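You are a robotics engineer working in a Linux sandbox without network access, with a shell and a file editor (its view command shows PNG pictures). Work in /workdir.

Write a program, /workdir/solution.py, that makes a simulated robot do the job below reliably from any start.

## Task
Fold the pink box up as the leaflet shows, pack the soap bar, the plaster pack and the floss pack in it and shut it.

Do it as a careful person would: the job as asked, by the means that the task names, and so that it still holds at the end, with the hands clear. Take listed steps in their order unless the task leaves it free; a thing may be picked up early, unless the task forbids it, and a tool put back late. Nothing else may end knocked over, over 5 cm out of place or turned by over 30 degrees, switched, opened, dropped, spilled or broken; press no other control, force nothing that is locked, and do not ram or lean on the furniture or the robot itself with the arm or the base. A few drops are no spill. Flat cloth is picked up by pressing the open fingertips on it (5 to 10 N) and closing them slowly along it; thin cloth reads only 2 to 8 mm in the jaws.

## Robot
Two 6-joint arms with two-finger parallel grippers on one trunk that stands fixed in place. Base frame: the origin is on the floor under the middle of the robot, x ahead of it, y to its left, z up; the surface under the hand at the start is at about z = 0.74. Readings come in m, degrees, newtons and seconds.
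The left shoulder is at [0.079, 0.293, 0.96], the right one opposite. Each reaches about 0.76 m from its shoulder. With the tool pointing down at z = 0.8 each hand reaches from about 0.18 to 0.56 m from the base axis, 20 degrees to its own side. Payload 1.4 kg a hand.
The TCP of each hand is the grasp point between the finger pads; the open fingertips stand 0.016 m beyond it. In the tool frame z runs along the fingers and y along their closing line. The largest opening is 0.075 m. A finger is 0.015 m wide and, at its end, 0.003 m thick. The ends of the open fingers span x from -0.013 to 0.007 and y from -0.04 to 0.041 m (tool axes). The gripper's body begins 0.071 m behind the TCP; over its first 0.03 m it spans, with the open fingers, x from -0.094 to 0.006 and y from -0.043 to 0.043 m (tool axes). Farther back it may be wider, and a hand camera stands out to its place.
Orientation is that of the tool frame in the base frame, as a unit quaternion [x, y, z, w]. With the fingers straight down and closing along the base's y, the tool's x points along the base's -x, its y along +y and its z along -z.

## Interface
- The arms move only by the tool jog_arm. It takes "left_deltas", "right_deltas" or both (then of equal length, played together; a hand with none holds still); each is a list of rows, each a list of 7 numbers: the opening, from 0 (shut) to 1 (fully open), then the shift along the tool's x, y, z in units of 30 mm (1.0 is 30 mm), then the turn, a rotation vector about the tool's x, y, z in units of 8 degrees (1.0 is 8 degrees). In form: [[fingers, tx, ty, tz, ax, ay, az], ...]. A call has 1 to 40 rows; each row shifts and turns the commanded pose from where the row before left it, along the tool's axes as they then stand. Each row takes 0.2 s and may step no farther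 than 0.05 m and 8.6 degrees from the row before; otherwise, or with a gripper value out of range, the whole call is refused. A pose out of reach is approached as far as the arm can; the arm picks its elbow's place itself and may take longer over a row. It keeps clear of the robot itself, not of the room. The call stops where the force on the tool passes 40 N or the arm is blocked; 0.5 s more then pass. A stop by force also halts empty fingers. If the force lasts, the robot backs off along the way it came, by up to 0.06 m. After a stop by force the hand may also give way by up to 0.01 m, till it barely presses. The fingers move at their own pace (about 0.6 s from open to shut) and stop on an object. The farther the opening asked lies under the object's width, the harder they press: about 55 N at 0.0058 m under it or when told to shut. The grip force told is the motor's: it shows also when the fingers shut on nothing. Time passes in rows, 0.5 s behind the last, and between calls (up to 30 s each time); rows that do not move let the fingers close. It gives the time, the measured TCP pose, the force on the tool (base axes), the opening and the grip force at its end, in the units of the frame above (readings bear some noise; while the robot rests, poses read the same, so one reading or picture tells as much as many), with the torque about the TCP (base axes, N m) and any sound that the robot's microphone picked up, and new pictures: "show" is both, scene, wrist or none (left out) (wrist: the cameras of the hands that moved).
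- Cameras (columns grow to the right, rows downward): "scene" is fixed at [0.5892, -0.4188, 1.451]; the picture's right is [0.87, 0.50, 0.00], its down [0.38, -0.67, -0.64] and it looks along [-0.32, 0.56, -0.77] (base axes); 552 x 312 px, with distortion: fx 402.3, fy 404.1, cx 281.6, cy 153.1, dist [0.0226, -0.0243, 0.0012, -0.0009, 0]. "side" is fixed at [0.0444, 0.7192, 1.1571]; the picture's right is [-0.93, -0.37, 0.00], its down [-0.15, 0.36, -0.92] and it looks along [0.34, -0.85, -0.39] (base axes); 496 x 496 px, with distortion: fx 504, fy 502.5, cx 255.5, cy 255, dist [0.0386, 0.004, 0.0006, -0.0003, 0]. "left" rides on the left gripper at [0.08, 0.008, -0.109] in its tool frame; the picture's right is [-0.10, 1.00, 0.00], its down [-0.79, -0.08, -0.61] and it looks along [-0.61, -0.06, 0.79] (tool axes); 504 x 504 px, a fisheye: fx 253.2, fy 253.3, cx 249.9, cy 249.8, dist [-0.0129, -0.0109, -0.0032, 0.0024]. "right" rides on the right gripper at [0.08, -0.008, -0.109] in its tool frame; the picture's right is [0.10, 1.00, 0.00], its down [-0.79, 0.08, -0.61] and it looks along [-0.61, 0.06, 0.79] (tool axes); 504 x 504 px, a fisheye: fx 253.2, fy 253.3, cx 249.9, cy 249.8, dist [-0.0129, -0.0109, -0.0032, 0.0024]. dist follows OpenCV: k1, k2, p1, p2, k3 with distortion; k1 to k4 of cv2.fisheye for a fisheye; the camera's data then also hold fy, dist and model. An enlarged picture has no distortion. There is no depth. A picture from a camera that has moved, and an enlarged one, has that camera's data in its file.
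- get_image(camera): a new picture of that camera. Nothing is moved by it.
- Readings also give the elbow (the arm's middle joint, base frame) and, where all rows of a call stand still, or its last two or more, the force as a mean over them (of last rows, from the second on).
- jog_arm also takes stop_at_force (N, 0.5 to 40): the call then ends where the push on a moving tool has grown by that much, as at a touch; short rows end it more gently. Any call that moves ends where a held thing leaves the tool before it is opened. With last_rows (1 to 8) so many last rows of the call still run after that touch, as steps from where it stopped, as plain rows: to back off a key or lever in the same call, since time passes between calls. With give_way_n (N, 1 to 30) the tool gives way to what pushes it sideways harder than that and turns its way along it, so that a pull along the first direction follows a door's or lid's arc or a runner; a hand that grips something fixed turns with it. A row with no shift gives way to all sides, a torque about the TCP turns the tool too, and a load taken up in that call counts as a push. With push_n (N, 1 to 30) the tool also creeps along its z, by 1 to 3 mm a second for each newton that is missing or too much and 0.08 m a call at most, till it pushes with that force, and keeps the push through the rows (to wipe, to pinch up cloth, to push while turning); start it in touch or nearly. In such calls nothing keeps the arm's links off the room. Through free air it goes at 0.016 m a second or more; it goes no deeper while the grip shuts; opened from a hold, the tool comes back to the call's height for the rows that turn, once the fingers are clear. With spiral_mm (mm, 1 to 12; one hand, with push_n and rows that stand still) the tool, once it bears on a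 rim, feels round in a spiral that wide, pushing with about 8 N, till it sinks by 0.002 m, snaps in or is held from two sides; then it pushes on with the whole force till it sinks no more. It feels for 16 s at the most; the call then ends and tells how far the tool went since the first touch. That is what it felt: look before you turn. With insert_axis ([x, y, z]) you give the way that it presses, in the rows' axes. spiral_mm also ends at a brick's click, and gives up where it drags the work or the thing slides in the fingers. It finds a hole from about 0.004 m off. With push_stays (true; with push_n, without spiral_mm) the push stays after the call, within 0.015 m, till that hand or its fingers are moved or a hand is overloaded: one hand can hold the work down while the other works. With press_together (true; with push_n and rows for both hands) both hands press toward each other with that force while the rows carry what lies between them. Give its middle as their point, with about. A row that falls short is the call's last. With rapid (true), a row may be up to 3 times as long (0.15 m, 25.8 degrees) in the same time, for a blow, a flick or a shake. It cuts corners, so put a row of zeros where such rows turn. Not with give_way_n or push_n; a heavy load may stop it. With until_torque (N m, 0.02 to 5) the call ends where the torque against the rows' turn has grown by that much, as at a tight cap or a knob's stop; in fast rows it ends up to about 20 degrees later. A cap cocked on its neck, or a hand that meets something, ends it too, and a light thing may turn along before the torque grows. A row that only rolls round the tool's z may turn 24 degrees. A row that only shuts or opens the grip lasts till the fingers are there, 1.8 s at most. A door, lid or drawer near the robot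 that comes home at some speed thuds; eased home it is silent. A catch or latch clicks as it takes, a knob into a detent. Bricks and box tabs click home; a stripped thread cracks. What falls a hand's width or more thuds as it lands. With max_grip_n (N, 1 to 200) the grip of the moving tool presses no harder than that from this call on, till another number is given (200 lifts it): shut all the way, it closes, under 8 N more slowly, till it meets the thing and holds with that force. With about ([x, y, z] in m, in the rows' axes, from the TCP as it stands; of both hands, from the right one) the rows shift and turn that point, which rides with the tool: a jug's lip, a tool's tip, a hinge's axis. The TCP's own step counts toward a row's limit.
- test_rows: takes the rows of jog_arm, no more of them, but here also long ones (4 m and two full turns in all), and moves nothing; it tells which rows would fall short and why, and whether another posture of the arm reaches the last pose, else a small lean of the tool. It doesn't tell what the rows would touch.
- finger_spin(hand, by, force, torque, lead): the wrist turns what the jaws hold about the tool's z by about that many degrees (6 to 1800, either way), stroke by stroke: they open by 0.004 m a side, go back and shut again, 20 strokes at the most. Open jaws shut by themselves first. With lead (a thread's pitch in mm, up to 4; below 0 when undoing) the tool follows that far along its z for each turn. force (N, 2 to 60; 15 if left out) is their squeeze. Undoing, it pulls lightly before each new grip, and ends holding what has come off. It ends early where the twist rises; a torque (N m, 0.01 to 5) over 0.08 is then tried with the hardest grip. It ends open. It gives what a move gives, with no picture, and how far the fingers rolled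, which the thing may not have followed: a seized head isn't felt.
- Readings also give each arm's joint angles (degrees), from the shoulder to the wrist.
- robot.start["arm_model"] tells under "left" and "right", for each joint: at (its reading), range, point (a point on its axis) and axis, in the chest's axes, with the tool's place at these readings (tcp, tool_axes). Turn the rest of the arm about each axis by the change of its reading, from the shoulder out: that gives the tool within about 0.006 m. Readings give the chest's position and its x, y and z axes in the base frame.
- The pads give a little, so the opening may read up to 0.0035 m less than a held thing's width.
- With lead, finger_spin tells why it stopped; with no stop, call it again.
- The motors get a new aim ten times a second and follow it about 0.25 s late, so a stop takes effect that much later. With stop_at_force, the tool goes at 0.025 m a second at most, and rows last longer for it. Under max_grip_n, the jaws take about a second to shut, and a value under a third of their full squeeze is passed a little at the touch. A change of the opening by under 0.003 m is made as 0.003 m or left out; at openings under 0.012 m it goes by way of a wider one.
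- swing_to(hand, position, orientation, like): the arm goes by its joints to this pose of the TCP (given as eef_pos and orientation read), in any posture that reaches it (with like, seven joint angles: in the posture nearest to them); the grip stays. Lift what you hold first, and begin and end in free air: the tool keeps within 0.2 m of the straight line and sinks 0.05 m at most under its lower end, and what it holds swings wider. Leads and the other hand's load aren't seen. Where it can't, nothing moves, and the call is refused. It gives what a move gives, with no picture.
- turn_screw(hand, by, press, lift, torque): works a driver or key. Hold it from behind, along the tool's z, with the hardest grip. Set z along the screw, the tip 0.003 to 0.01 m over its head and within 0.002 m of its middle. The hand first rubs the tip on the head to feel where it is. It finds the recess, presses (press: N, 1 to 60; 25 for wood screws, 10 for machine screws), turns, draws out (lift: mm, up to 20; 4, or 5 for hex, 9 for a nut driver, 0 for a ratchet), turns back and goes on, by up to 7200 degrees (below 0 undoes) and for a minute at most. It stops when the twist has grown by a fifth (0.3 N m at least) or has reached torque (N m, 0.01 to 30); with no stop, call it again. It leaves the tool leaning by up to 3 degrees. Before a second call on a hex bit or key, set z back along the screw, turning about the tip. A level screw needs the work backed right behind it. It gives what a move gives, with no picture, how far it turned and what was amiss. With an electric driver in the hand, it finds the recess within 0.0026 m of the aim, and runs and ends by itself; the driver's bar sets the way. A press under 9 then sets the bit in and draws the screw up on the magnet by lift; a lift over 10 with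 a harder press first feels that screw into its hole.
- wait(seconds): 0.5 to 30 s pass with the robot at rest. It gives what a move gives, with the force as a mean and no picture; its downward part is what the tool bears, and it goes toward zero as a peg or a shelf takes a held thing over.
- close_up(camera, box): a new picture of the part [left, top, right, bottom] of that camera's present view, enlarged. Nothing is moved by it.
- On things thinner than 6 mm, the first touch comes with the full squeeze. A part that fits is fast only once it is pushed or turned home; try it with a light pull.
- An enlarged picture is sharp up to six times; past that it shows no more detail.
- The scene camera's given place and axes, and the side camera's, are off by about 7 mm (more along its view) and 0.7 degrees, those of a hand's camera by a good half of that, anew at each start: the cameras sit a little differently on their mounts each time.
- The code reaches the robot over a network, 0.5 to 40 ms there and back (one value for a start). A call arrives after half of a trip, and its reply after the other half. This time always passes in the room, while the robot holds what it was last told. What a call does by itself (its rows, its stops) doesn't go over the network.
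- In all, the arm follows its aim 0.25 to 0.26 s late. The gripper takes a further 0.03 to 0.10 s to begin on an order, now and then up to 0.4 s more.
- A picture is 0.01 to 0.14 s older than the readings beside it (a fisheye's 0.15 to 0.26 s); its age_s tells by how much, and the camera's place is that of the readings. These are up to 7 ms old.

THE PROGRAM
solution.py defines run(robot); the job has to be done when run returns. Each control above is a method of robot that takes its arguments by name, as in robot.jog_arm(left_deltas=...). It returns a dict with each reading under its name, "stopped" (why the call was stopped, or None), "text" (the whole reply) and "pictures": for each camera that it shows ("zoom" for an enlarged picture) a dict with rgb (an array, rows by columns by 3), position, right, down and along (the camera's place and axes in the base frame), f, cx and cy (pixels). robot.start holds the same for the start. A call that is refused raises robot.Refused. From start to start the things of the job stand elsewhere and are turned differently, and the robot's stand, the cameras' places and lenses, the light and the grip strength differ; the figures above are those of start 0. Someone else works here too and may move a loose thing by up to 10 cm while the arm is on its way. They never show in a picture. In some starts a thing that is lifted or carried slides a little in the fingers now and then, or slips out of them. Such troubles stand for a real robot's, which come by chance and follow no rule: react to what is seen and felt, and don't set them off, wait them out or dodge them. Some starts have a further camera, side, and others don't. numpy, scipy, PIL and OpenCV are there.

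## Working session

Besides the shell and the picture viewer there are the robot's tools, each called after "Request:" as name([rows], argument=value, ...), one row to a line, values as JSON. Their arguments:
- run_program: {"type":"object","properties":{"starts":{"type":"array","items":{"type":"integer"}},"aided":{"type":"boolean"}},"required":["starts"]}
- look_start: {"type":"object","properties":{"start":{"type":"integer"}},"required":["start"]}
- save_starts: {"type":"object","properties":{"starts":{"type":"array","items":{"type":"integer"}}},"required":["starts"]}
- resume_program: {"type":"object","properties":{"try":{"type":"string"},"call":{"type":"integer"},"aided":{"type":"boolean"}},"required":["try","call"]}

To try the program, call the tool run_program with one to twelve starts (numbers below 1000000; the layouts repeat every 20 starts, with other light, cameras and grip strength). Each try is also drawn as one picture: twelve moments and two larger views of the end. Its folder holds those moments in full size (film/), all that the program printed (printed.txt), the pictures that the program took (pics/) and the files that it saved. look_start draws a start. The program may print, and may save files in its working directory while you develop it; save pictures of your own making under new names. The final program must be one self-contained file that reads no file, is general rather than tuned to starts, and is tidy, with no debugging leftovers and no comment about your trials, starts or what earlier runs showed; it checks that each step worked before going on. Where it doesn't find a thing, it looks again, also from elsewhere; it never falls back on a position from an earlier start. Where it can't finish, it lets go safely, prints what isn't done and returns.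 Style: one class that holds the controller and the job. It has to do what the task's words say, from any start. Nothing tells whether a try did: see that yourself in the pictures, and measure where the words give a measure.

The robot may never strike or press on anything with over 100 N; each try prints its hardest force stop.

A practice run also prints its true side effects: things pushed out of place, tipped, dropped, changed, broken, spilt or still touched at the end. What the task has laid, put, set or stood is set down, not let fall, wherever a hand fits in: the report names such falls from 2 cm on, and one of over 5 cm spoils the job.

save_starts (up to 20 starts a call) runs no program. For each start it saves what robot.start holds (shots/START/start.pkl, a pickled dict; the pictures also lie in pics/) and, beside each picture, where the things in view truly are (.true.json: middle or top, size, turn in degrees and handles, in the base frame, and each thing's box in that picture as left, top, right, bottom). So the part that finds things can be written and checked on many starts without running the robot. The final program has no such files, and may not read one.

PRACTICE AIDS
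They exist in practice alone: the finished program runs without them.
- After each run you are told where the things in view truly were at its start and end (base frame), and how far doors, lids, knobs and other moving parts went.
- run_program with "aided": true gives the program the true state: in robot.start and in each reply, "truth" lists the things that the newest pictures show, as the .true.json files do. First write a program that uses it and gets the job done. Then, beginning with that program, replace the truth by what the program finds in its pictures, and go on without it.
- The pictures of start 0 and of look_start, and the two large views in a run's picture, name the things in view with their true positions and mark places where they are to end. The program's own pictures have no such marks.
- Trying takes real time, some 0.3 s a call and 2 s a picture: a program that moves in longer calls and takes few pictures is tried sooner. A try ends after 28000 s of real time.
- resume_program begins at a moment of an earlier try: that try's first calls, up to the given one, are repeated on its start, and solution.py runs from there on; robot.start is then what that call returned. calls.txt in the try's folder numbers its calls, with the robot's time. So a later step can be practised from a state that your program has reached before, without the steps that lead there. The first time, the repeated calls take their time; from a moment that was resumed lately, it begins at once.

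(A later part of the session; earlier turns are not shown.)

```bash
cd /workdir && cat src/00_head.py src/50_job.py
```

```text
"""Fold a roll-end postal box from its flat blank, pack three things in it and shut it.

Box frame: origin on the table under the middle of the base, y toward the lid, x toward the side that lies
farther from the robot. It is left-handed where the lid lies to the robot's right, so that the same moves
serve with the hands' parts swapped. Places in the box frame and openings are in mm, the room is in metres.
"""
import re
from collections import namedtuple
from contextlib import suppress
from itertools import product, takewhile

import cv2
import numpy as np
from scipy.ndimage import map_coordinates
from scipy.spatial.transform import Rotation

MM = 0.001
HANDS = ("left", "right")
JOINTS = [0, 1, 3, 4, 5, 6]
OPENING = 75
CARD = 3 * MM
X, Y, UP = np.eye(3)
SIDE, END = {1: "far", -1: "near"}, {1: "back", -1: "front"}
COMPLIANCE = 1.1 / np.array([80, 80, 80, 10, 10, 10])


def mirrored(points):
    return [(-x, y) for x, y in reversed(points)]


def symmetric(half):
    return half + mirrored(half)


def blank_panels():
    """Name: (parent, point on the crease, crease direction, outline), in mm on the flat blank."""
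    side = [(86.5, -78.3), (135.4, -78.3), (135.4, 78.3), (86.5, 78.3)]
    front_ear = [(89.5, -137.7), (123.2, -137.7), (133.4, -118), (133.4, -78.3), (89.5, -78.3)]
    back_ear = [(89.5, 78.3), (133.4, 78.3), (133.4, 113.7), (123, 133.7), (89.5, 133.7)]
    wing = [(82.2, 136), (92.6, 139.5), (105.3, 151.3), (114.3, 164.6), (122.8, 181.6), (122.8, 260), (82.2, 277.3)]
    inner = [(29.5, -184.2), (32.5, -187.2), (62.5, -187.2), (65.5, -184.2), (80.7, -184.2), (83.5, -137.3)]
    return {
        "base": (None, (0, 0), (1, 0), symmetric([(86.5, -81.6), (86.5, 81.6)])),
        "far side": ("base", (86.5, 0), (0, -1), side),
        "near side": ("base", (-86.5, 0), (0, 1), mirrored(side)),
        "far front ear": ("far side", (0, -78.3), (-1, 0), front_ear),
        "near front ear": ("near side", (0, -78.3), (-1, 0), mirrored(front_ear)),
        "far back ear": ("far side", (0, 78.3), (1, 0), back_ear),
        "near back ear": ("near side", (0, 78.3), (1, 0), mirrored(back_ear)),
        "front wall": ("base", (0, -81.6), (-1, 0), symmetric([(88, -130.6), (88, -81.6)])),
        "wall top": ("front wall", (0, -130.6), (-1, 0), symmetric([(83.5, -137.3), (83.5, -130.6)])),
        "inner wall": ("wall top", (0, -137.3), (-1, 0), symmetric(inner)),
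        "back wall": ("base", (0, 81.6), (1, 0), symmetric([(86.5, 81.6), (86.5, 130.7)])),
        "lid": ("back wall", (0, 130.7), (1, 0), symmetric([(82.2, 130.7), (82.2, 283.6)])),
        "far wing": ("lid", (82.2, 0), (0, -1), wing),
        "near wing": ("lid", (-82.2, 0), (0, 1), mirrored(wing)),
        "flap": ("lid", (0, 283.6), (1, 0), symmetric([(76.7, 283.6), (65.2, 324)])),
    }


PANELS = blank_panels()
CREASES = list(PANELS)[1:]

# Length, width and height of the things to pack, and their places in the box (mm).
GOODS = {"soap bar": (78, 50, 20), "plaster pack": (70, 46, 19), "floss pack": (56, 48, 18)}
SLOTS = {"soap bar": (0, 38), "plaster pack": (-33, -26), "floss pack": (40, -25)}
TABLE = 0.74
ALOFT = 220
ASIDES = (0, 20, -20, 40, -40, 60, -60)
TIP = np.array([2, 0, 15.5])
ROBOT_PLATE = np.array(list(product([0.15, 0.17], np.arange(-0.45, 0.45, 0.015), [0.8, 0.83, 0.853])))

# Where the box best stands for a stage of the work (m; y counts toward its lid), the rectangles that have to be free
# of things then, and the points that have to be over the table and at least so far (m) from the robot.
Stage = namedtuple("Stage", "x y footprint outposts")
TRAY, FLAT_FRONT = [(-90, -90), (92, 325)], [(-90, -188), (92, 0)]
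FLAT_SIDE, FLAT_WING = [(0, -138), (150, 134)], [(0, 136), (123, 277)]
NEAR_WALL, NEAR_EDGE = [((-95, -80), 0.2), ((-95, 80), 0.2)], [((-139, -55), 0.212), ((-139, 39), 0.212)]
STAGES = {
    "blank": Stage(0.39, -0.03, [TRAY, FLAT_FRONT, FLAT_WING, FLAT_SIDE], NEAR_WALL + NEAR_EDGE),
    "far side": Stage(0.365, -0.03, [TRAY, FLAT_FRONT, FLAT_WING, FLAT_SIDE], [((-75, -80), 0.22), ((-75, 80), 0.22)]),
    "near side": Stage(0.365, -0.03, [TRAY, FLAT_FRONT, FLAT_WING], NEAR_WALL + NEAR_EDGE),
    "front": Stage(0.365, -0.03, [TRAY, FLAT_FRONT, FLAT_WING], NEAR_WALL),
    "far wing": Stage(0.36, -0.09, [TRAY, FLAT_WING, [(0, 205), (145, 250)]], NEAR_WALL),
    "near wing": Stage(0.38, -0.09, [TRAY], NEAR_WALL + [((-127, 228), 0.25)]),
    "packing": Stage(0.36, -0.04, [TRAY, [(0, -90), (115, 250)]], NEAR_WALL + [((0, 0), 0.34), ((0, 300), 0.335)]),
}

# How a panel is creased from the table: the end whose hand pushes, the point of the edge (mm) with that hand's yaw, opening
# and lean, the degrees to which it is pushed, at which it comes to rest, and the least that will do, and the other hand's hold.
Crease = namedtuple("Crease", "end edge yaw width lean top rest least hold axes")
FOLDS = {
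    "far side": Crease(-1, (135.4, -55, 0), 90, 70, 28, 143, 78, 74, (15, 52), (-90, 33, 0)),
    "near side": Crease(-1, (-135.4, -55, 0), 90, 70, 28, 143, 78, 74, (-15, 52), (-90, 33, 0)),
    "far wing": Crease(1, (122.8, 228, 0), -90, 54, 30, 156, 93, 87, (0, 187), (0, 0, 40)),
    "near wing": Crease(1, (-122.8, 228, 0), -90, 54, 30, 156, 93, 87, (0, 187), (0, 0, 40)),
    "flap": Crease(1, (0, 324, 0), 0, 54, 8, 110, 62, 50, (0, 187), (0, 0, 40)),
}

# Fingertip paths that fold the front: y and z (mm), the hand's lean and roll, its opening, and its push along y and z (N).
HOOK = [(-165, 28, 0, 40, 0, 0.7, 0.7), (-156, 49, 0, 20, 0, 1.5, 0.5), (-137, 66, 0, -5, 0, 2.5, -0.5), (-119, 68, 0, -28, 0, 3.5, -2),
        (-103, 61, 0, -28, 0, 3.5, -2.5), (-97, 57, 0, -25, 0, 3, -3)]
RAISE = [(-150, 5, 0, 55, 75, 0, 0), (-128, 6, 0, 55, 75, 0.5, 1), (-119, 18, 0, 56, 75, 1.5, 2.5), (-111, 27, 0, 58, 75, 2, 2),
         (-101, 33, 0, 58, 75, 3, 1.5), (-90, 37, 0, 58, 75, 3.5, 0), (-81, 37, 0, 58, 75, 4, -1.5)]
PRESS = [(-83, 35, 0, 52, 56, 3.5, -2), (-83, 35, 0, 40, 50, 2.5, -3), (-83, 35, 0, 28, 45, 1.5, -5), (-83, 35, 0, 20, 42, 1, -6),
         (-83, 34, 0, 11, 40, 0.5, -7)]
SQUEEZE = [(-83, 27, -6, 0, 31, 1, -5), (-83, 26, -16, 1, 24, 1, -3), (-83, 24, -24, 1, 15, 0, -3)]

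# Places in the estimator's state: the box, its creases, then the errors of each arm and fixed camera.
BOX, HANDED = slice(0, 4), 4
FOLD = {name: 5 + i for i, name in enumerate(CREASES)}
SHAPE = 5 + len(CREASES)
ARM_PRIOR = {
    "zero": [0.015, 0.015, 0.015, 0.02, 0.02, 0.05],
    "gain": [0.01] * 6,
    "sag": [0.0, 0.0015, 0.0015, 0.008, 0.01, 0.0],
    "play": [0.002, 0.001, 0.001, 0.002, 0.002, 0.003],
    "local": [0.002, 0.002, 0.003, 0.004, 0.004, 0.004],
    "foot": [0.002] * 3 + [0.004] * 3,
    "mount": [0.003] * 3 + [0.005] * 3,
}
ARM_SIZE = 6 * len(ARM_PRIOR)
ARM = {hand: {kind: slice(SHAPE + i * ARM_SIZE + 6 * j, SHAPE + i * ARM_SIZE + 6 * j + 6)
              for j, kind in enumerate(ARM_PRIOR)} for i, hand in enumerate(HANDS)}
FIXED = {name: slice(SHAPE + 2 * ARM_SIZE + 6 * i, SHAPE + 2 * ARM_SIZE + 6 * i + 6)
         for i, name in enumerate(("scene", "side"))}
STATES = SHAPE + 2 * ARM_SIZE + 12


# A true tool pose, an opening, and the (force, point) pairs that the hand is to press with there.
Aim = namedtuple("Aim", "pose width pushes")

# A picture and the true pose of its camera.
View = namedtuple("View", "picture camera")


class Failed(Exception):
    """A step of the job could not be done."""


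def unit(v):
    return np.asarray(v, float) / np.linalg.norm(v)


def skew(v):
    return np.array([[0, -v[2], v[1]], [v[2], 0, -v[0]], [-v[1], v[0], 0]])


def exp_turn(vector):
    """Rotation matrix of a rotation vector in radians."""
    return cv2.Rodrigues(np.asarray(vector, float))[0]


def log_turn(matrix):
    return Rotation.from_matrix(matrix).as_rotvec()


def turn(axis, degrees):
    return exp_turn(unit(axis) * np.radians(degrees))


def frame(position, rotation):
    pose = np.eye(4)
    pose[:3, :3], pose[:3, 3] = rotation, position
    return pose


def nudge(six):
    return frame(six[:3], exp_turn(six[3:]))


def carry(pose, points):
    return np.asarray(points, float) @ pose[:3, :3].T + pose[:3, 3]


def between(a, b, share):
    rotation = a[:3, :3] @ exp_turn(share * log_turn(a[:3, :3].T @ b[:3, :3]))
    return frame(a[:3, 3] + share * (b[:3, 3] - a[:3, 3]), rotation)


def gap(a, b):
    """Distance and angle between two poses."""
    return np.linalg.norm(a[:3, 3] - b[:3, 3]), np.degrees(np.linalg.norm(log_turn(a[:3, :3].T @ b[:3, :3])))


def stance(yaw=0, lean=0, roll=0):
    """Tool axes. At yaw 0 the jaws close along y, lean points the fingers toward x and roll toward y."""
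    return turn(UP, yaw) @ turn(X, roll) @ turn(Y, -lean) @ np.diag([-1.0, 1.0, -1.0])


def drawn_back(aim, back, up=0):
    """The aim, drawn back along the fingers and lifted (mm), without its pushes."""
    return Aim(frame(up * MM * UP, np.eye(3)) @ aim.pose @ frame(-back * MM * UP, np.eye(3)), aim.width, ())


def outside(points, low, high):
    """How far the nearest of the points lies outside a block; below 0 if one lies in it."""
    return np.maximum(np.subtract(low, points), np.subtract(points, high)).max(-1).min()


def wrapped(angle, period=2 * np.pi):
    return (angle + period / 2) % period - period / 2


def polar(degrees):
    return np.cos(np.radians(degrees)), np.sin(np.radians(degrees))


def given_camera(picture):
    axes = np.array([picture["right"], picture["down"], picture["along"]]).T
    return frame(picture["position"], Rotation.from_matrix(axes).as_matrix())


def project(picture, camera, points):
    """Pixels of points, for the lens of this picture standing at this pose."""
    x, y, z = np.moveaxis((points - camera[:3, 3]) @ camera[:3, :3], -1, 0)
    k = picture.get("dist")
    if picture.get("model") == "fisheye":
        radius = np.hypot(x, y) + 1e-12
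        angle = np.arctan2(radius, z)
        scale = angle * np.polyval([k[3], k[2], k[1], k[0], 1], np.minimum(angle, 1.2) ** 2) / radius
        x, y = x * scale, y * scale
    else:
        x, y = x / np.maximum(z, MM), y / np.maximum(z, MM)
        if k is not None:
            r2 = np.minimum(x * x + y * y, 1.0)
            scale = np.polyval([k[4], k[1], k[0], 1], r2)
            x, y = (x * scale + 2 * k[2] * x * y + k[3] * (r2 + 2 * x * x),
                    y * scale + 2 * k[3] * x * y + k[2] * (r2 + 2 * y * y))
    return np.stack([picture["cx"] + picture["f"] * x, picture["cy"] + picture.get("fy", picture["f"]) * y], -1)


def sample(image, pixels):
    return map_coordinates(image, [pixels[..., 1], pixels[..., 0]], order=1, cval=np.nan)


def box_frame(shape):
    return frame(shape[:3], exp_turn(UP * shape[3]) @ np.diag([np.sign(shape[HANDED]), 1, 1]))


def panel_poses(shape):
    """Pose of each panel (mapping flat-blank points to the room) and each crease's point and axis."""
    poses = {"base": box_frame(shape) @ frame(UP * CARD / 2, np.eye(3))}
    axes = {}
    for name in CREASES:
        parent, point, direction, _ = PANELS[name]
        point, direction = np.array([*point, 0]) * MM, np.array([*direction, 0.0])
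        rotation = exp_turn(direction * shape[FOLD[name]])
        poses[name] = poses[parent] @ frame(point - rotation @ point, rotation)
        axes[name] = carry(poses[parent], point), poses[parent][:3, :3] @ direction * np.sign(shape[HANDED])
    return poses, axes


def crease_of(name):
    """A point on a panel's crease and the way out from it to the panel's edge, on the flat blank."""
    _, point, direction, _ = PANELS[name]
    return np.array([*point, 0.0]), np.cross(UP, [*direction, 0.0])


def outline(name):
    return np.array(PANELS[name][3], float) * MM


def on_panel(name, points, margin=0.0):
    """Whether flat-blank points lie on the panel's convex hull, widened by the margin."""
    corners = cv2.convexHull(outline(name).astype(np.float32))[:, 0].astype(float)
    along = np.roll(corners, -1, 0) - corners
    outward = np.c_[along[:, 1], -along[:, 0]] / np.linalg.norm(along, axis=1)[:, None]
    return (points[..., :2] @ outward.T - (corners * outward).sum(1) < margin).all(-1)


def rim_samples(name, step=5 * MM):
    """Points along a panel's outline, their outward normals, and the panel (or "") creased on there."""
    corners = outline(name)
    relatives = [other for other in PANELS if PANELS[other][0] == name or other == PANELS[name][0]]
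    points, normals = [], []
    for a, b in zip(corners, np.roll(corners, -1, 0)):
        length = np.linalg.norm(b - a)
        if length > 10 * MM:
            count = max(1, round((length - 5 * MM) / step))
            along = (b - a) / length
            for distance in 2.5 * MM + (np.arange(count) + 0.5) / count * (length - 5 * MM):
                points.append([*(a + along * distance), 0])
                normals.append([along[1], -along[0], 0])
    points, normals = np.array(points), np.array(normals)
    joined = np.full(len(points), "", object)
    for other in relatives:
        joined[on_panel(other, points + 0.5 * MM * normals)] = other
    return points, normals, joined


def overhead(view, middle, cells, step):
    """The view as seen from straight above, on a square grid of a level plane; rows go along x. Black where unseen."""
    offsets = np.arange(-cells, cells + 1) * step
    points = np.stack(np.meshgrid(offsets, offsets, [0.0], indexing="ij"), -1)[:, :, 0] + middle
    pixels = project(view.picture, view.camera, points).astype(np.float32)
    return cv2.remap(view.picture["rgb"], pixels[..., 0], pixels[..., 1], cv2.INTER_LINEAR).astype(np.float32)


def shadow(view, faces, middle, cells, step):
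    """The cells of such a grid that the faces (polygons in the room) hide from the view."""
    eye, hidden = view.camera[:3, 3], np.zeros((2 * cells + 1,) * 2, np.uint8)
    for face in faces:
        reach = 1 / np.maximum((eye[2] - face[:, 2:]) / (eye[2] - middle[2]), 0.25)
        corners = (eye + (face - eye) * reach - middle)[:, 1::-1] / step + cells
        cv2.fillPoly(hidden, [np.round(corners * 16).astype(np.int32)], 1, shift=4)
    return hidden


def balanced(rgb):
    """Colours as shares of those of the pale table nearby."""
    light = rgb.mean(-1)
    pale = (np.ptp(rgb, axis=-1) < 0.2 * light) & (light > 0.55 * np.percentile(light, 90))
    if pale.sum() < 50:
        return rgb / 180
    typical = np.median(rgb[pale], axis=0)
    pale &= np.ptp(rgb / typical, axis=-1) < 0.07 * light / typical.mean()
    small = cv2.resize(np.dstack([rgb, np.ones_like(light)]) * pale[..., None], (24, 24), interpolation=cv2.INTER_AREA)
    near = cv2.resize(cv2.GaussianBlur(small, (0, 0), 1.2), light.shape[::-1]) + 0.01 * np.r_[typical, 1]
    return (rgb * near[..., 3:] / near[..., :3]).astype(np.float32)


def disc(radius):
    return cv2.getStructuringElement(cv2.MORPH_ELLIPSE, (2 * round(radius) + 1,) * 2)


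def likeness(name, rgb, step):
    """Two layers of an overhead picture: how much it looks like the named thing, and like what that stands on."""
    red, green, blue = np.moveaxis(balanced(rgb), -1, 0)
    total = red + green + blue + 0.1
    pink = ((red - green) / total > 0.055) & ((red - green) / total < 0.3) & (blue > 0.9 * green) & (total > 0.4)
    like, ground = pink, total > 1.5
    if name in GOODS:
        like = {"soap bar": (green - blue) / total > 0.14,
                "plaster pack": (red - np.maximum(green, blue)) / total > 0.22,
                "floss pack": (blue > red) & (blue > 1.08) | ((blue - red) / total > 0.03) & (blue > 0.7)}[name]
        like = cv2.morphologyEx((like & (total > 0.3)).astype(np.uint8), cv2.MORPH_CLOSE, disc(5 * MM / step))
        for blob in cv2.findContours(like, cv2.RETR_EXTERNAL, cv2.CHAIN_APPROX_SIMPLE)[0]:
            if max(cv2.minAreaRect(blob)[1]) * step < 0.11:
                cv2.fillConvexPoly(like, cv2.convexHull(blob), 1)
        ground = pink | ground & (np.abs(red - blue) / total < 0.12)
    return np.dstack([np.where(like, 1, -1.0 * (total > 1.5)), np.where(like, -1, ground)]).astype(np.float32)


def match(name, views, faces_at, middle, yaws, span, radius, step):
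    """How well a thing's shadow fits its colour, for each yaw and each shift from the middle by up to span.

    Each view that shows the thing wholly adds about 1 there.
    """
    cells = round(radius / step)
    scores = np.zeros((len(yaws),) + (2 * round(span / step) + 1,) * 2, np.float32)
    for view in views:
        layers = likeness(name, overhead(view, middle, cells + round(span / step), step), step)
        for score, yaw in zip(scores, yaws):
            inside = shadow(view, faces_at(yaw), middle, cells, step)
            ring = cv2.dilate(inside, disc(9 * MM / step)) - inside
            pattern = np.dstack([part / max(part.sum(), 1) / 2 for part in (inside, ring)])
            score += cv2.matchTemplate(layers, pattern.astype(np.float32), cv2.TM_CCORR)
    return scores


def best_match(scores, middle, yaws, step):
    """The best place (x, y, yaw) of a match, and its score."""
    turned, row, column = np.unravel_index(scores.argmax(), scores.shape)
    return np.r_[middle[:2] + (np.array([row, column]) - scores.shape[1] // 2) * step, yaws[turned]], float(scores.max())


def block_faces(name, place, table):
    """The faces that show a thing's colour: of the white floss pack only the top does."""
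    length, width, height = np.multiply(GOODS[name], MM)
    ring = np.array([(1, 1, 0), (-1, 1, 0), (-1, -1, 0), (1, -1, 0)]) * (length / 2, width / 2, 0)
    low = carry(frame([*place[:2], table], exp_turn(UP * place[2])), ring)
    high = low + height * UP
    sides = [np.array([low[i - 1], low[i], high[i], high[i - 1]]) for i in range(4)]
    return [high] + sides * (name != "floss pack")


def box_faces(shape):
    return [carry(pose, np.c_[outline(name), np.zeros(len(outline(name)))]) for name, pose in panel_poses(shape)[0].items()]


def misfit(view, shape):
    """Shares of the box's picture in which card shows beside a box of this shape, and in which the table shows through it."""
    red, green, blue = np.moveaxis(cv2.GaussianBlur(view.picture["rgb"].astype(np.float32), (0, 0), 1), -1, 0)
    pinkness = (red - green) / (red + green + 20)
    pink = (pinkness > 0.07) & (pinkness < 0.35) & (blue > 0.85 * green)
    pale = (pinkness < 0.04) & (green > 0.6 * np.percentile(green, 90))
    inside = np.zeros(pink.shape, np.uint8)
    for name, pose in panel_poses(shape)[0].items():
        cv2.fillPoly(inside, [np.round(project(view.picture, view.camera, carry(pose, RIMS[name][0]))).astype(np.int32)], 1)
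    blobs = cv2.connectedComponents(cv2.morphologyEx(pink.astype(np.uint8), cv2.MORPH_OPEN, disc(2)))[1]
    card = np.isin(blobs, blobs[inside > 0]) & (blobs > 0)
    slack = disc(3 * MM * view.picture["f"] / np.linalg.norm(view.camera[:3, 3] - shape[:3]) + 1)
    return np.array([(card & (cv2.dilate(inside, slack) == 0)).sum(), (pale & (cv2.erode(inside, slack) > 0)).sum()]) / max(inside.sum(), 1)


def panel_grid(name):
    corners = outline(name)
    spans = [np.linspace(low, high, 2 + round((high - low) / 0.012)) for low, high in zip(corners.min(0), corners.max(0))]
    grid = np.array(list(product(*spans, [0.0])))
    return grid[on_panel(name, grid, 0.1 * MM)]


RIMS = {name: rim_samples(name) for name in PANELS}
GRIDS = {name: np.vstack([panel_grid(name), RIMS[name][0]]) for name in PANELS}



    # ---------------------------------------------------------------- the job

    def set_up(self):
        self.find_blank()
        self.calibrate()
        self.survey()

    def back_off(self):
        """Set down what is carried, let go of the box and park the hands."""
        if self.carried:
            (hand, aim), self.carried = self.carried, None
            self.travel(hand, aim, 72)
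        for hand in HANDS:
            self.let_go(hand, self.width(hand) + 15)
        for hand in HANDS:
            self.park(hand, ALOFT)

    def attempt(self, step, creases, tries=5):
        """Do a step, and after a mishap find the box again and begin the step anew. Returns whether it got done."""
        for number in range(tries + 1):
            try:
                if number:
                    self.back_off()
                if number == tries:
                    break
                if number and step != self.set_up:
                    self.find_box(creases)
                step()
                return True
            except (Failed, self.robot.Refused) as trouble:
                print(f"Mishap: {trouble}.")
        return False

    def steps(self):
        """The steps of the job, each with the groups of creases that a mishap in it may leave at unknown angles."""
        sides, ears, wings = ([[name] for name in CREASES if name.endswith(kind)] for kind in ("side", "ear", ("wing", "flap")))
        lid = [["back wall", "lid"], ["flap"]]
        return [("find the box and the things", self.set_up, []),
                ("fold the sides up", self.fold_sides, sides),
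                ("fold the ears in", self.fold_ears, ears),
                ("roll the front wall", self.fold_front, [["front wall", "inner wall"]]),
                ("crease the lid's wings and flap", self.fold_lid, wings),
                ("raise the back wall", self.raise_back, lid),
                ("pack the things", self.pack, lid),
                ("shut the lid", self.shut, lid)]

    def do_job(self):
        steps = self.steps()
        for number, (_, step, creases) in enumerate(steps):
            if not self.attempt(step, creases):
                print("Not done:", "; ".join(words for words, _, _ in steps[number:]) + ".")
                return
        print("The box is folded, packed and shut.")


def run(robot):
    BoxPacker(robot).do_job()
```

```bash
cd /workdir && ./mk.sh && md5sum solution.py && cat src/10_arm.py
```

```text
a0ab7d4c9f1029f8792c488341b15076  solution.py
class BoxPacker:
    """Controller for the two arms, estimator of the box and of the arms' errors, and the job itself."""

    def __init__(self, robot):
        self.robot = robot
        self.reading = robot.start
        self.model = robot.start["arm_model"]
        self.chest = frame(robot.start["chest position"], np.array(robot.start["chest axes"]).T)
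        self.command = {hand: self.read_pose(hand) for hand in HANDS}
        self.opening = {hand: OPENING for hand in HANDS}
        self.joints = {hand: self.read_joints(hand) for hand in HANDS}
        self.slack = {hand: np.zeros(6) for hand in HANDS}
        self.mount = {hand: np.linalg.inv(self.read_pose(hand)) @ given_camera(robot.start["pictures"][hand])
                      for hand in HANDS}
        self.adrift, self.clicks = set(), 0
        self.goods, self.packed, self.carried = {}, {}, None
        self.table_edge, self.row_end, self.site = None, None, None
        self.state = np.zeros(STATES)
        spread = np.zeros(STATES)
        spread[BOX] = 0.01, 0.01, 0.003, 0.03
        for hand in HANDS:
            for kind, values in ARM_PRIOR.items():
                spread[ARM[hand][kind]] = values
        for place in FIXED.values():
            spread[place] = [0.006] * 3 + [0.01] * 3
        self.covariance = np.diag(spread ** 2)

    # ---------------------------------------------------------------- kinematics

    def read_pose(self, hand):
        return frame(self.reading[hand + "_eef_pos"], Rotation.from_quat(self.reading[hand + "_orientation"]).as_matrix())

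    def read_joints(self, hand):
        return np.radians(self.reading[hand + "_joint angles"])[JOINTS]

    def forward(self, hand, joints):
        """Tool pose, and a point on and the direction of each joint's axis."""
        model = self.model[hand]
        pose, points, axes = self.chest, [], []
        for angle, j in zip(joints, JOINTS):
            point, axis = np.array(model["point"][j]), unit(model["axis"][j])
            points.append(carry(pose, point))
            axes.append(pose[:3, :3] @ axis)
            rotation = exp_turn(axis * (angle - np.radians(model["at"][j])))
            pose = pose @ frame(point - rotation @ point, rotation)
        return pose @ frame(model["tcp"], np.array(model["tool_axes"]).T), np.array(points), np.array(axes)

    def inverse(self, hand, pose, seed):
        """Joint angles near the seed that give the pose; None where there are none."""
        joints = np.array(seed)
        for _ in range(25):
            now, points, axes = self.forward(hand, joints)
            miss = np.r_[pose[:3, 3] - now[:3, 3], log_turn(pose[:3, :3] @ now[:3, :3].T)]
            if np.abs(miss).max() < 2e-4:
                return joints
            jacobian = np.vstack([np.cross(axes, now[:3, 3] - points).T, axes.T])
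            step = np.linalg.solve(jacobian.T @ jacobian + 1e-5 * np.eye(6), jacobian.T @ miss)
            joints = joints + step * min(1.0, 0.5 / np.abs(step).max())
        return None

    def joint_room(self, hand, joints, bent=30):
        """Degrees left to the nearest joint limit. The arm is unsteady when stretched, so the elbow has to stay bent that much."""
        if joints is None:
            return -90.0
        low, high = np.array(self.model[hand]["range"], float)[JOINTS].T
        low[2] = max(low[2], bent)
        return min((np.degrees(joints) - low).min(), (high - np.degrees(joints)).min())

    def error_factors(self, hand, joints):
        """What each kind of joint error is multiplied by in this posture."""
        tool, points, axes = self.forward(hand, joints)
        masses = [(1.4, points[1:3].mean(0)), (1.0, points[2:4].mean(0)), (0.45, points[4]), (0.4, points[5]),
                  (0.7, carry(tool, [-0.04, 0, -0.1]))]
        torque = np.array([sum(mass * 9.81 * np.cross(UP, centre - points[j]) @ axes[j]
                               for mass, centre in masses[max(j - 1, 0):]) for j in range(6)])
        middle = np.radians([35, 35, 90, 35, 90, 0])
        return {"zero": np.ones(6), "gain": joints - middle, "sag": torque - [0, 10, 5, 0, 0, 0],
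                "play": self.slack[hand], "local": np.ones(6)}

    def true_tool(self, hand, joints, about=None):
        """Where the tool truly is at these joint readings.

        With about (a point in the tool frame) also the derivative of its shift and turn by the state.
        """
        places, factors = ARM[hand], self.error_factors(hand, joints)
        tool, points, axes = self.forward(hand, joints + sum(self.state[places[k]] * f for k, f in factors.items()))
        foot = frame(points[0], np.eye(3))
        tool = foot @ nudge(self.state[places["foot"]]) @ np.linalg.inv(foot) @ tool
        if about is None:
            return tool
        point = carry(tool, about)
        by_joint = np.vstack([np.cross(axes, point - points).T, axes.T])
        derivative = np.zeros((6, STATES))
        for kind, factor in factors.items():
            derivative[:, places[kind]] = by_joint * factor
        derivative[:, places["foot"]] = np.block([[np.eye(3), -skew(point - points[0])], [np.zeros((3, 3)), np.eye(3)]])
        return tool, derivative

    def tool(self, hand):
        return self.true_tool(hand, self.joints[hand])

    def as_read(self, hand, pose, seed):
        """The reading, and its joint angles, at which the tool truly stands at this pose."""
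        aim, joints = pose, seed
        for _ in range(2):
            joints = self.inverse(hand, aim, joints)
            if joints is None:
                return aim, None
            aim = pose @ np.linalg.inv(self.true_tool(hand, joints)) @ self.forward(hand, joints)[0]
        return aim, self.inverse(hand, aim, joints)

    def travelled(self, hand, joints):
        """Note a change of posture: the gears' play goes to one side, and local errors are forgotten."""
        change = joints - self.joints[hand]
        self.joints[hand] = joints
        self.slack[hand] = np.clip(self.slack[hand] - change / 0.005, -1, 1)
        place, keep = ARM[hand]["local"], np.exp(-np.linalg.norm(change) / 1.0)
        self.state[place] *= keep
        self.covariance[place] *= keep
        self.covariance[:, place] *= keep
        self.covariance[place, place] += np.diag((1 - keep ** 2) * np.square(ARM_PRIOR["local"]))

    def reach(self, hand, pose, bent=30):
        """Joint angles for a true pose, whatever the arm's present posture; None where there are none."""
        foot = self.forward(hand, self.joints[hand])[1][0]
        bearing = np.arctan2(pose[1, 3] - foot[1], pose[0, 3] - foot[0])
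        twist = wrapped(bearing - np.arctan2(-pose[1, 0], -pose[0, 0]))
        side = 1 if hand == "right" else -1
        joints = self.as_read(hand, pose, [side * bearing, 0.6, 1.6, 0.6, 1.6, side * twist])[1]
        return joints if self.joint_room(hand, joints, bent) > 2 else None

    def leaning(self, hand, pose):
        """The pose, leaned away from the arm's foot by as little as brings it within reach, and twisted if that won't do."""
        across = np.cross(pose[:3, 3] - self.forward(hand, self.joints[hand])[1][0], UP)
        for twist, lean in product((0, 15, -15), (0, 5, 10, 15, 20, 25, 30, 40, 50, -10, -20)):
            leaned = frame(pose[:3, 3], turn(across, lean) @ turn(UP, twist) @ pose[:3, :3])
            if self.reach(hand, leaned) is not None:
                return leaned
        raise Failed(f"the {hand} arm cannot reach {np.round(pose[:3, 3], 3).tolist()}")

    def adapted(self, hand, aim):
        """The aim, leaned if the arm cannot get there from its present posture."""
        joints = self.as_read(hand, aim.pose, self.joints[hand])[1]
        return aim if self.joint_room(hand, joints, 20) > 1 else aim._replace(pose=self.leaning(hand, aim.pose))

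    # ---------------------------------------------------------------- motion

    def take_reading(self, reply):
        self.reading = reply
        self.clicks += reply.get("heard", "").count("click")
        for hand in HANDS:
            joints = self.inverse(hand, self.read_pose(hand), self.read_joints(hand))
            self.travelled(hand, self.read_joints(hand) if joints is None else joints)
        if reply.get("stopped"):
            self.command = {hand: self.read_pose(hand) for hand in HANDS}
            self.adrift |= set(HANDS)

    def wait(self, seconds):
        self.take_reading(self.robot.wait(seconds=seconds))

    def jog(self, steps, **options):
        """Command each hand's list of (pose as read, opening), one a row. Returns whether all rows ran."""
        for first in range(0, len(next(iter(steps.values()))), 40):
            rows, poses = {hand: [] for hand in steps}, {hand: [self.command[hand]] for hand in steps}
            for hand in steps:
                for pose, width in steps[hand][first:first + 40]:
                    step = np.linalg.inv(poses[hand][-1]) @ pose
                    shift, twist = step[:3, 3], log_turn(step[:3, :3])
                    rows[hand].append([float(v) for v in (width / OPENING, *(shift / 0.03), *(np.degrees(twist) / 8))])
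                    poses[hand].append(poses[hand][-1] @ nudge(np.r_[shift, twist]))
            reply = self.robot.jog_arm(**{hand + "_deltas": rows[hand] for hand in steps}, **options)
            short = re.search(r"out of reach.*?row (\d+)", reply["text"])
            for hand in steps:
                done = int(short[1]) - 1 if short else len(rows[hand])
                self.command[hand], self.opening[hand] = poses[hand][done], rows[hand][min(done, len(rows[hand]) - 1)][0] * OPENING
            self.take_reading(reply)
            if reply["stopped"] or short:
                self.adrift |= set(steps)
                return False
        return True

    def swing(self, hand, pose):
        """Go by the joints to a true pose in free air; this also makes the commanded pose known again after a stop."""
        pose, joints = self.as_read(hand, pose, self.reach(hand, pose))
        reply = self.robot.swing_to(hand=hand, position=pose[:3, 3].tolist(), like=np.insert(np.degrees(joints), 2, 0).tolist(),
                                    orientation=Rotation.from_matrix(pose[:3, :3]).as_quat().tolist())
        self.command[hand] = pose
        self.adrift.discard(hand)
        self.take_reading(reply)

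    def pressing(self, hand, joints, pushes):
        """The pose to command so that the soft joints, held at these angles, give these pushes."""
        _, points, axes = self.forward(hand, joints)
        torque = sum(np.cross(axes, point - points) @ force for force, point in pushes)
        return self.forward(hand, joints + torque * COMPLIANCE)[0]

    def command_for(self, hand, aim):
        """The command under which the soft joints come to rest at the aim, pressing as it asks."""
        pose, joints = self.as_read(hand, aim.pose, self.joints[hand])
        if self.joint_room(hand, joints, 20) < 0.5:
            raise Failed(f"the {hand} arm cannot reach {np.round(aim.pose[:3, 3], 3).tolist()}")
        self.travelled(hand, joints)
        return self.pressing(hand, joints, aim.pushes) if aim.pushes else pose

    def move_both(self, plans, pace=30, **options):
        """Take the hands through their aims together, along straight lines, by at most pace (mm) a row."""
        steps = {hand: [(self.command[hand], self.opening[hand])] for hand in plans}
        for aims in zip(*plans.values()):
            legs = {hand: (*steps[hand][-1], self.command_for(hand, aim), aim.width) for hand, aim in zip(plans, aims)}
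            gaps = np.array([gap(start, end) for start, _, end, _ in legs.values()])
            count = max(1, int(np.ceil((gaps / [pace * MM, 8]).max())))
            for hand, (start, first, end, last) in legs.items():
                steps[hand] += [(between(start, end, share), last if min(first, last) == 0 else first + share * (last - first))
                                for share in np.arange(1, count + 1) / count]
        return self.jog({hand: rows[1:] for hand, rows in steps.items()}, **options)

    def move(self, hand, aims, pace=30, **options):
        return self.move_both({hand: aims}, pace, **options)

    def insist(self, hand, aim):
        """Go to the aim, although card that gives way between the fingers stops the arm."""
        for _ in range(8):
            if self.move(hand, [aim], 5):
                return True
            if "held thing" not in self.reading["text"]:
                break
        return False

    def settle(self, hand, aim, within=0.7 * MM):
        """Work against the joints' friction until the tool rests at the aim."""
        for _ in range(3):
            joints, (miss, tilt) = self.joints[hand], gap(aim.pose, self.tool(hand))
            wanted, commanded = self.as_read(hand, aim.pose, joints)[1], self.inverse(hand, self.command[hand], joints)
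            if miss < within or wanted is None or commanded is None:
                return
            step = (wanted - joints) / max(1, miss / (6 * MM), tilt / 4)
            self.jog({hand: [(self.forward(hand, commanded + step)[0], self.opening[hand])]})

    def follow(self, hand, aims, pace=6):
        """Go through the aims one by one, making up at each for what the load held the tool back at the last."""
        offset = np.zeros(3)
        for aim in aims:
            self.move(hand, [aim._replace(pose=frame(offset, np.eye(3)) @ aim.pose)], pace)
            offset = np.clip(offset + 0.7 * (aim.pose[:3, 3] - self.tool(hand)[:3, 3]), -15 * MM, 15 * MM)

    def jaws(self, hand, width, force=200):
        """Open or shut the fingers, squeezing with no more than the force. Returns the opening reached."""
        self.jog({hand: [(self.command[hand], min(width, OPENING))]}, max_grip_n=force)
        return self.width(hand)

    def width(self, hand):
        return self.reading[hand + "_width"] / MM

    def raised(self, hand, pose, height, out=0.0):
        rise = max(0.0, self.state[2] + height * MM - pose[2, 3])
        return self.leaning(hand, frame([out, 0, rise], np.eye(3)) @ pose)

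    def regain(self, hand, height):
        """Lift a hand after a stop, farther out where the robot's body is in the way, and make its command known again."""
        for out in (0, 0.05, 0.1):
            pose = self.raised(hand, self.tool(hand), height, out)
            if self.move(hand, [Aim(pose, self.opening[hand], ())], 45):
                break
        self.swing(hand, pose)

    def travel(self, hand, aim, height=None):
        """Go up to the height (by default one that clears the box), across by the joints, and down to the aim."""
        height = height or (ALOFT if self.angle("back wall") > 10 else 120)
        if hand in self.adrift:
            self.regain(hand, height)
        start, end = self.raised(hand, self.tool(hand), height), self.raised(hand, aim.pose, height)
        first, last = self.reach(hand, start), self.reach(hand, end)
        count = max(1, int(np.ceil(np.abs(last - first).max() / 0.25)))
        across = [self.true_tool(hand, first + (last - first) * k / count) for k in range(1, count + 1)]
        aims = [Aim(start, self.opening[hand], ())] + [Aim(pose, aim.width, ()) for pose in across] + [aim]
        if not self.move(hand, aims, 45) or gap(self.tool(hand), aim.pose)[0] > 25 * MM:
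            self.adrift.add(hand)
            raise Failed(f"the {hand} hand has not got to where it was sent")

    def ease(self, hand, rise=0, back=0):
        """Stop pressing where the hand now is, then lift it and draw its fingers back along their length (mm)."""
        here = drawn_back(Aim(self.tool(hand), self.opening[hand], ()), 0, 0.15 * np.clip(self.reading[hand + "_force"][2], 0, 25))
        aims = [here] + [drawn_back(here, back, rise)] * bool(rise or back)
        self.move(hand, [self.adapted(hand, aim) for aim in aims], 20)

    def park(self, hand, height=None):
        side = 1 if hand == "left" else -1
        pose = frame([0.29, side * 0.36, self.state[2] + 0.24], stance(-side * 45, 5))
        if hand in self.adrift or gap(self.tool(hand), pose)[0] > 0.03:
            self.travel(hand, Aim(pose, self.opening[hand], ()), height)

    def aim(self, point, axes, width=0, finger=0, force=None, other_force=None):
        """Aim that puts a fingertip (1 or -1; 0 for their middle) at a point of the box frame.

        That fingertip presses with the force, and the opposite one with the other force.
        """
        box, point = box_frame(self.state), np.array(point, float)
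        tip = TIP + finger * width / 2 * Y
        pose = box @ frame((point - axes @ tip) * MM, axes) @ np.diag([1, np.sign(self.state[HANDED]), 1, 1])
        places = (force, point), (other_force, point - axes[:, 1] * finger * width)
        return Aim(pose, width, [(box[:3, :3] @ push, carry(box, at * MM)) for push, at in places if push is not None])

    def hand_at(self, end):
        """The hand on the side of the box's lid (1) or of its front (-1)."""
        return "left" if end * np.cos(self.state[3]) > 0 else "right"

    def within_reach(self, hand, aims, bent=30):
        return all(self.reach(hand, aim.pose, bent) is not None for aim in aims)

    def clear_of_robot(self, hand, aim, margin=3):
        """Whether the command for an aim that presses, which lies beyond the aim, keeps off the robot's plate."""
        joints = self.reach(hand, aim.pose)
        return joints is not None and self.leeway(aim._replace(pose=self.pressing(hand, joints, aim.pushes)), ROBOT_PLATE) > margin

    def fingertip(self, hand, finger=0):
        """Where a fingertip is in the box frame."""
        tip = (TIP + np.sign(self.state[HANDED]) * finger * self.width(hand) / 2 * Y) * MM
        return carry(np.linalg.inv(box_frame(self.state)) @ self.tool(hand), tip) / MM
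```

Request:
run_program(starts=[100,101,104])

```text
start 100: the program ran to its end; ended at 1313 s after 850 calls; force stops 1, the hardest at 40 N; side effects: none; picture: runs/081_start100/film.png
truly, at the start (base frame, m): pink box middle [0.306, -0.026, 0.741], turned 0.0 degrees; soap bar middle [0.489, 0.173, 0.75], turned 87.0 degrees; pink box inside top [0.306, -0.024, 0.743], turned 0.0 degrees; plaster pack middle [0.505, -0.013, 0.749], turned -90.0 degrees; floss pack middle [0.5, -0.121, 0.749], turned -112.0 degrees; pink box right lid wing middle [0.406, 0.185, 0.741], turned to 0.0 degrees (shut 90.0, open 0.0); pink box lid middle [0.305, 0.182, 0.741], turned to 0.0 degrees (shut 90.0, open 0.0); pink box back wall middle [0.305, 0.081, 0.741], turned to -0.0 degrees (shut 90.0, open 0.0); pink box right back ear middle [0.416, 0.081, 0.741], turned to 0.0 degrees (shut 90.0, open 0.0); pink box front wall middle [0.307, -0.132, 0.741], turned to -0.0 degrees (shut 90.0, open 0.0); pink box wall top middle [0.307, -0.16, 0.741], turned to -0.0 degrees (shut 90.0, open 0.0); pink box lid flap middle [0.304, 0.278, 0.741], turned to 0.0 degrees (shut 90.0, open 0.0); pink box inner wall middle [0.307, -0.187, 0.741], turned to 0.0 degrees (shut 90.0, open 0.0); pink box left front ear middle [0.196, -0.134, 0.741], turned to -0.0 degrees (shut 90.0, open 0.0); pink box left lid wing middle [0.204, 0.184, 0.741], turned to 0.0 degrees (shut 90.0, open 0.0); pink box right front ear middle [0.418, -0.132, 0.741], turned to -0.0 degrees (shut 90.0, open 0.0)
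truly, at the end (base frame, m): pink box middle [0.336, -0.043, 0.741], turned -1.0 degrees; soap bar middle [0.335, -0.001, 0.753], turned -180.0 degrees; pink box inside top [0.336, -0.042, 0.743], turned -1.0 degrees; plaster pack middle [0.301, -0.07, 0.752], turned 179.0 degrees; floss pack middle [0.37, -0.071, 0.752], turned 179.0 degrees; thread guard middle [0.237, -0.387, 0.762], turned 0.0 degrees; thread guard middle [0.323, -0.387, 0.756], turned 0.0 degrees; guard board middle [0.28, -0.43, 0.752], turned -90.0 degrees; thread guard middle [0.237, -0.473, 0.762], turned 0.0 degrees; thread guard middle [0.323, -0.473, 0.756], turned 0.0 degrees; spare wheel middle [0.44, -0.37, 0.752], turned 0.0 degrees; spare wheel middle [0.44, -0.495, 0.752], turned 0.0 degrees; pink box wall top middle [0.335, -0.122, 0.791], turned to 80.9 degrees (shut 90.0, open 0.0); pink box left front ear middle [0.278, -0.121, 0.766], turned to 89.6 degrees (shut 90.0, open 0.0); pink box front wall middle [0.335, -0.125, 0.766], turned to 89.5 degrees (shut 90.0, open 0.0); pink box inner wall middle [0.335, -0.118, 0.767], turned to 98.1 degrees (shut 90.0, open 0.0)
truly, parts that move: pink box right lid wing turns from 90 (shut) to 0 (open) degrees: 0 at the start, 0 to 154.5 on the way, 90.2 at the end; pink box lid turns from 90 (shut) to 0 (open) degrees: 0 at the start, -0.3 to 94.9 on the way, 94.9 at the end; pink box back wall turns from 90 (shut) to 0 (open) degrees: -0 at the start, -0.8 to 90.7 on the way, 87.6 at the end; pink box right back ear turns from 90 (shut) to 0 (open) degrees: 0 at the start, -2.5 to 165 on the way, 89.5 at the end; pink box front wall turns from 90 (shut) to 0 (open) degrees: -0 at the start, -0.1 to 90.6 on the way, 89.5 at the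 end; pink box wall top turns from 90 (shut) to 0 (open) degrees: -0 at the start, -0.2 to 81.6 on the way, 80.9 at the end; pink box lid flap turns from 90 (shut) to 0 (open) degrees: 0 at the start, 0 to 107 on the way, 84.8 at the end; pink box inner wall turns from 90 (shut) to 0 (open) degrees: 0 at the start, -0.1 to 125.8 on the way, 98.1 at the end
The box is folded, packed and shut.

start 101: the program ran to its end; ended at 1333 s after 842 calls; force stops 0; side effects: none; picture: runs/081_start101/film.png
truly, at the start (base frame, m): pink box middle [0.3, 0.032, 0.741], turned 161.0 degrees; soap bar middle [0.501, 0.209, 0.75], turned -96.0 degrees; pink box inside top [0.299, 0.03, 0.743], turned 161.0 degrees; plaster pack middle [0.493, -0.046, 0.749], turned -54.0 degrees; floss pack middle [0.444, -0.157, 0.749], turned -81.0 degrees; pink box left back ear middle [0.371, -0.104, 0.741], turned to 0.0 degrees (shut 90.0, open 0.0); pink box back wall middle [0.266, -0.069, 0.741], turned to -0.0 degrees (shut 90.0, open 0.0); pink box left lid wing middle [0.328, -0.2, 0.741], turned to 0.0 degrees (shut 90.0, open 0.0); pink box lid middle [0.233, -0.164, 0.741], turned to 0.0 degrees (shut 90.0, open 0.0); pink box right side middle [0.194, 0.068, 0.741], turned to 0.0 degrees (shut 90.0, open 0.0); pink box right front ear middle [0.229, 0.169, 0.741], turned to -0.0 degrees (shut 90.0, open 0.0); pink box front wall middle [0.334, 0.132, 0.741], turned to -0.0 degrees (shut 90.0, open 0.0); pink box wall top middle [0.343, 0.159, 0.741], turned to -0.0 degrees (shut 90.0, open 0.0); pink box inner wall middle [0.352, 0.185, 0.741], turned to 0.0 degrees (shut 90.0, open 0.0); pink box left side middle [0.405, -0.004, 0.741],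 turned to -0.0 degrees (shut 90.0, open 0.0); pink box lid flap middle [0.202, -0.256, 0.741], turned to 0.0 degrees (shut 90.0, open 0.0)
truly, at the end (base frame, m): pink box middle [0.341, 0.034, 0.741], turned -180.0 degrees; soap bar middle [0.333, -0.002, 0.753], turned -2.0 degrees; pink box inside top [0.341, 0.032, 0.743], turned -180.0 degrees; plaster pack middle [0.306, 0.06, 0.752], turned -1.0 degrees; floss pack middle [0.376, 0.058, 0.752], turned -180.0 degrees; thread guard middle [0.323, -0.387, 0.756], turned 0.0 degrees; thread guard middle [0.237, -0.387, 0.762], turned 0.0 degrees; guard board middle [0.28, -0.43, 0.752], turned -90.0 degrees; thread guard middle [0.323, -0.473, 0.756], turned 0.0 degrees; thread guard middle [0.237, -0.473, 0.762], turned 0.0 degrees; spare wheel middle [0.44, -0.37, 0.752], turned 0.0 degrees; spare wheel middle [0.44, -0.495, 0.752], turned 0.0 degrees; pink box wall top middle [0.341, 0.112, 0.791], turned to 79.2 degrees (shut 90.0, open 0.0); pink box front wall middle [0.341, 0.115, 0.766], turned to 89.5 degrees (shut 90.0, open 0.0); pink box right front ear middle [0.284, 0.112, 0.766], turned to 89.6 degrees (shut 90.0, open 0.0); pink box inner wall middle [0.341, 0.108, 0.768], turned to 99.8 degrees (shut 90.0, open 0.0)
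truly, parts that move: pink box left back ear turns from 90 (shut) to 0 (open) degrees: 0 at the start, -2.4 to 166.4 on the way, 89.4 at the end; pink box back wall turns from 90 (shut) to 0 (open) degrees: -0 at the start, -0.4 to 90.7 on the way, 87.6 at the end; pink box left lid wing turns from 90 (shut) to 0 (open) degrees: 0 at the start, 0 to 159.1 on the way, 92.6 at the end; pink box lid turns from 90 (shut) to 0 (open) degrees: 0 at the start, -0.4 to 94.9 on the way, 94.9 at the end; pink box right side turns from 90 (shut) to 0 (open) degrees: 0 at the start, 0 to 136.5 on the way, 89.7 at the end; pink box right front ear turns from 90 (shut) to 0 (open) degrees: -0 at the start, -4.1 to 167.4 on the way, 89.6 at the end; pink box front wall turns from 90 (shut) to 0 (open) degrees: -0 at the start, -0.4 to 90.6 on the way, 89.5 at the end; pink box wall top turns from 90 (shut) to 0 (open) degrees: -0 at the start, -0.3 to 81.2 on the way, 79.2 at the end
The box is folded, packed and shut.

start 104: the program ran to its end; ended at 1595 s after 954 calls; force stops 0; side effects: none; picture: runs/081_start104/film.png
truly, at the start (base frame, m): pink box middle [0.481, -0.008, 0.741], turned 10.0 degrees; soap bar middle [0.652, 0.114, 0.75], turned -86.0 degrees; pink box inside top [0.48, -0.007, 0.743], turned 10.0 degrees; plaster pack middle [0.661, 0.0, 0.749], turned -90.0 degrees; floss pack middle [0.661, -0.11, 0.749], turned -88.0 degrees; pink box left lid wing middle [0.346, 0.182, 0.741], turned to 0.0 degrees (shut 90.0, open 0.0); pink box left back ear middle [0.354, 0.077, 0.741], turned to 0.0 degrees (shut 90.0, open 0.0); pink box left front ear middle [0.389, -0.133, 0.741], turned to -0.0 degrees (shut 90.0, open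 0.0); pink box left side middle [0.371, -0.027, 0.741], turned to 0.0 degrees (shut 90.0, open 0.0); pink box lid middle [0.446, 0.196, 0.741], turned to 0.0 degrees (shut 90.0, open 0.0); pink box back wall middle [0.463, 0.096, 0.741], turned to -0.0 degrees (shut 90.0, open 0.0); pink box front wall middle [0.499, -0.113, 0.741], turned to -0.0 degrees (shut 90.0, open 0.0); pink box lid flap middle [0.43, 0.291, 0.741], turned to 0.0 degrees (shut 90.0, open 0.0); pink box wall top middle [0.503, -0.141, 0.741], turned to -0.0 degrees (shut 90.0, open 0.0); pink box inner wall middle [0.508, -0.168, 0.741], turned to 0.0 degrees (shut 90.0, open 0.0); pink box right lid wing middle [0.545, 0.216, 0.741], turned to 0.0 degrees (shut 90.0, open 0.0)
truly, at the end (base frame, m): pink box middle [0.398, -0.04, 0.741], turned 0.0 degrees; soap bar middle [0.393, 0.001, 0.753], turned 0.0 degrees; pink box inside top [0.398, -0.039, 0.743], turned 0.0 degrees; plaster pack middle [0.36, -0.071, 0.752], turned -180.0 degrees; floss pack middle [0.437, -0.067, 0.752], turned -88.0 degrees; thread guard middle [0.387, -0.437, 0.762], turned 0.0 degrees; thread guard middle [0.387, -0.523, 0.762], turned 0.0 degrees; guard board middle [0.43, -0.48, 0.752], turned -90.0 degrees; thread guard middle [0.473, -0.437, 0.756], turned 0.0 degrees; pink box wall top middle [0.398, -0.119, 0.791], turned to 80.0 degrees (shut 90.0, open 0.0); pink box left front ear middle [0.341, -0.119, 0.766], turned to 89.6 degrees (shut 90.0, open 0.0); thread guard middle [0.473, -0.523, 0.756], turned 0.0 degrees; pink box front wall middle [0.398, -0.122, 0.766], turned to 89.5 degrees (shut 90.0, open 0.0); pink box inner wall middle [0.398, -0.115, 0.768], turned to 99.0 degrees (shut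 90.0, open 0.0); pink box lid flap middle [0.398, -0.11, 0.764], turned to 84.9 degrees (shut 90.0, open 0.0); pink box right front ear middle [0.456, -0.119, 0.766], turned to 89.6 degrees (shut 90.0, open 0.0)
truly, parts that move: pink box left lid wing turns from 90 (shut) to 0 (open) degrees: 0 at the start, 0 to 158.7 on the way, 91.8 at the end; pink box left back ear turns from 90 (shut) to 0 (open) degrees: 0 at the start, -5.1 to 167.3 on the way, 89.8 at the end; pink box left front ear turns from 90 (shut) to 0 (open) degrees: -0 at the start, -5.2 to 165.4 on the way, 89.6 at the end; pink box left side turns from 90 (shut) to 0 (open) degrees: 0 at the start, 0 to 137 on the way, 89.7 at the end; pink box lid turns from 90 (shut) to 0 (open) degrees: 0 at the start, -0.3 to 94.9 on the way, 94.9 at the end; pink box back wall turns from 90 (shut) to 0 (open) degrees: -0 at the start, -0.7 to 90.7 on the way, 87.6 at the end; pink box front wall turns from 90 (shut) to 0 (open) degrees: -0 at the start, -0.1 to 90.6 on the way, 89.5 at the end; pink box lid flap turns from 90 (shut) to 0 (open) degrees: 0 at the start, 0 to 103.8 on the way, 84.9 at the end
Mishap: the near side does not come off the table.
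The box is folded, packed and shut.
```

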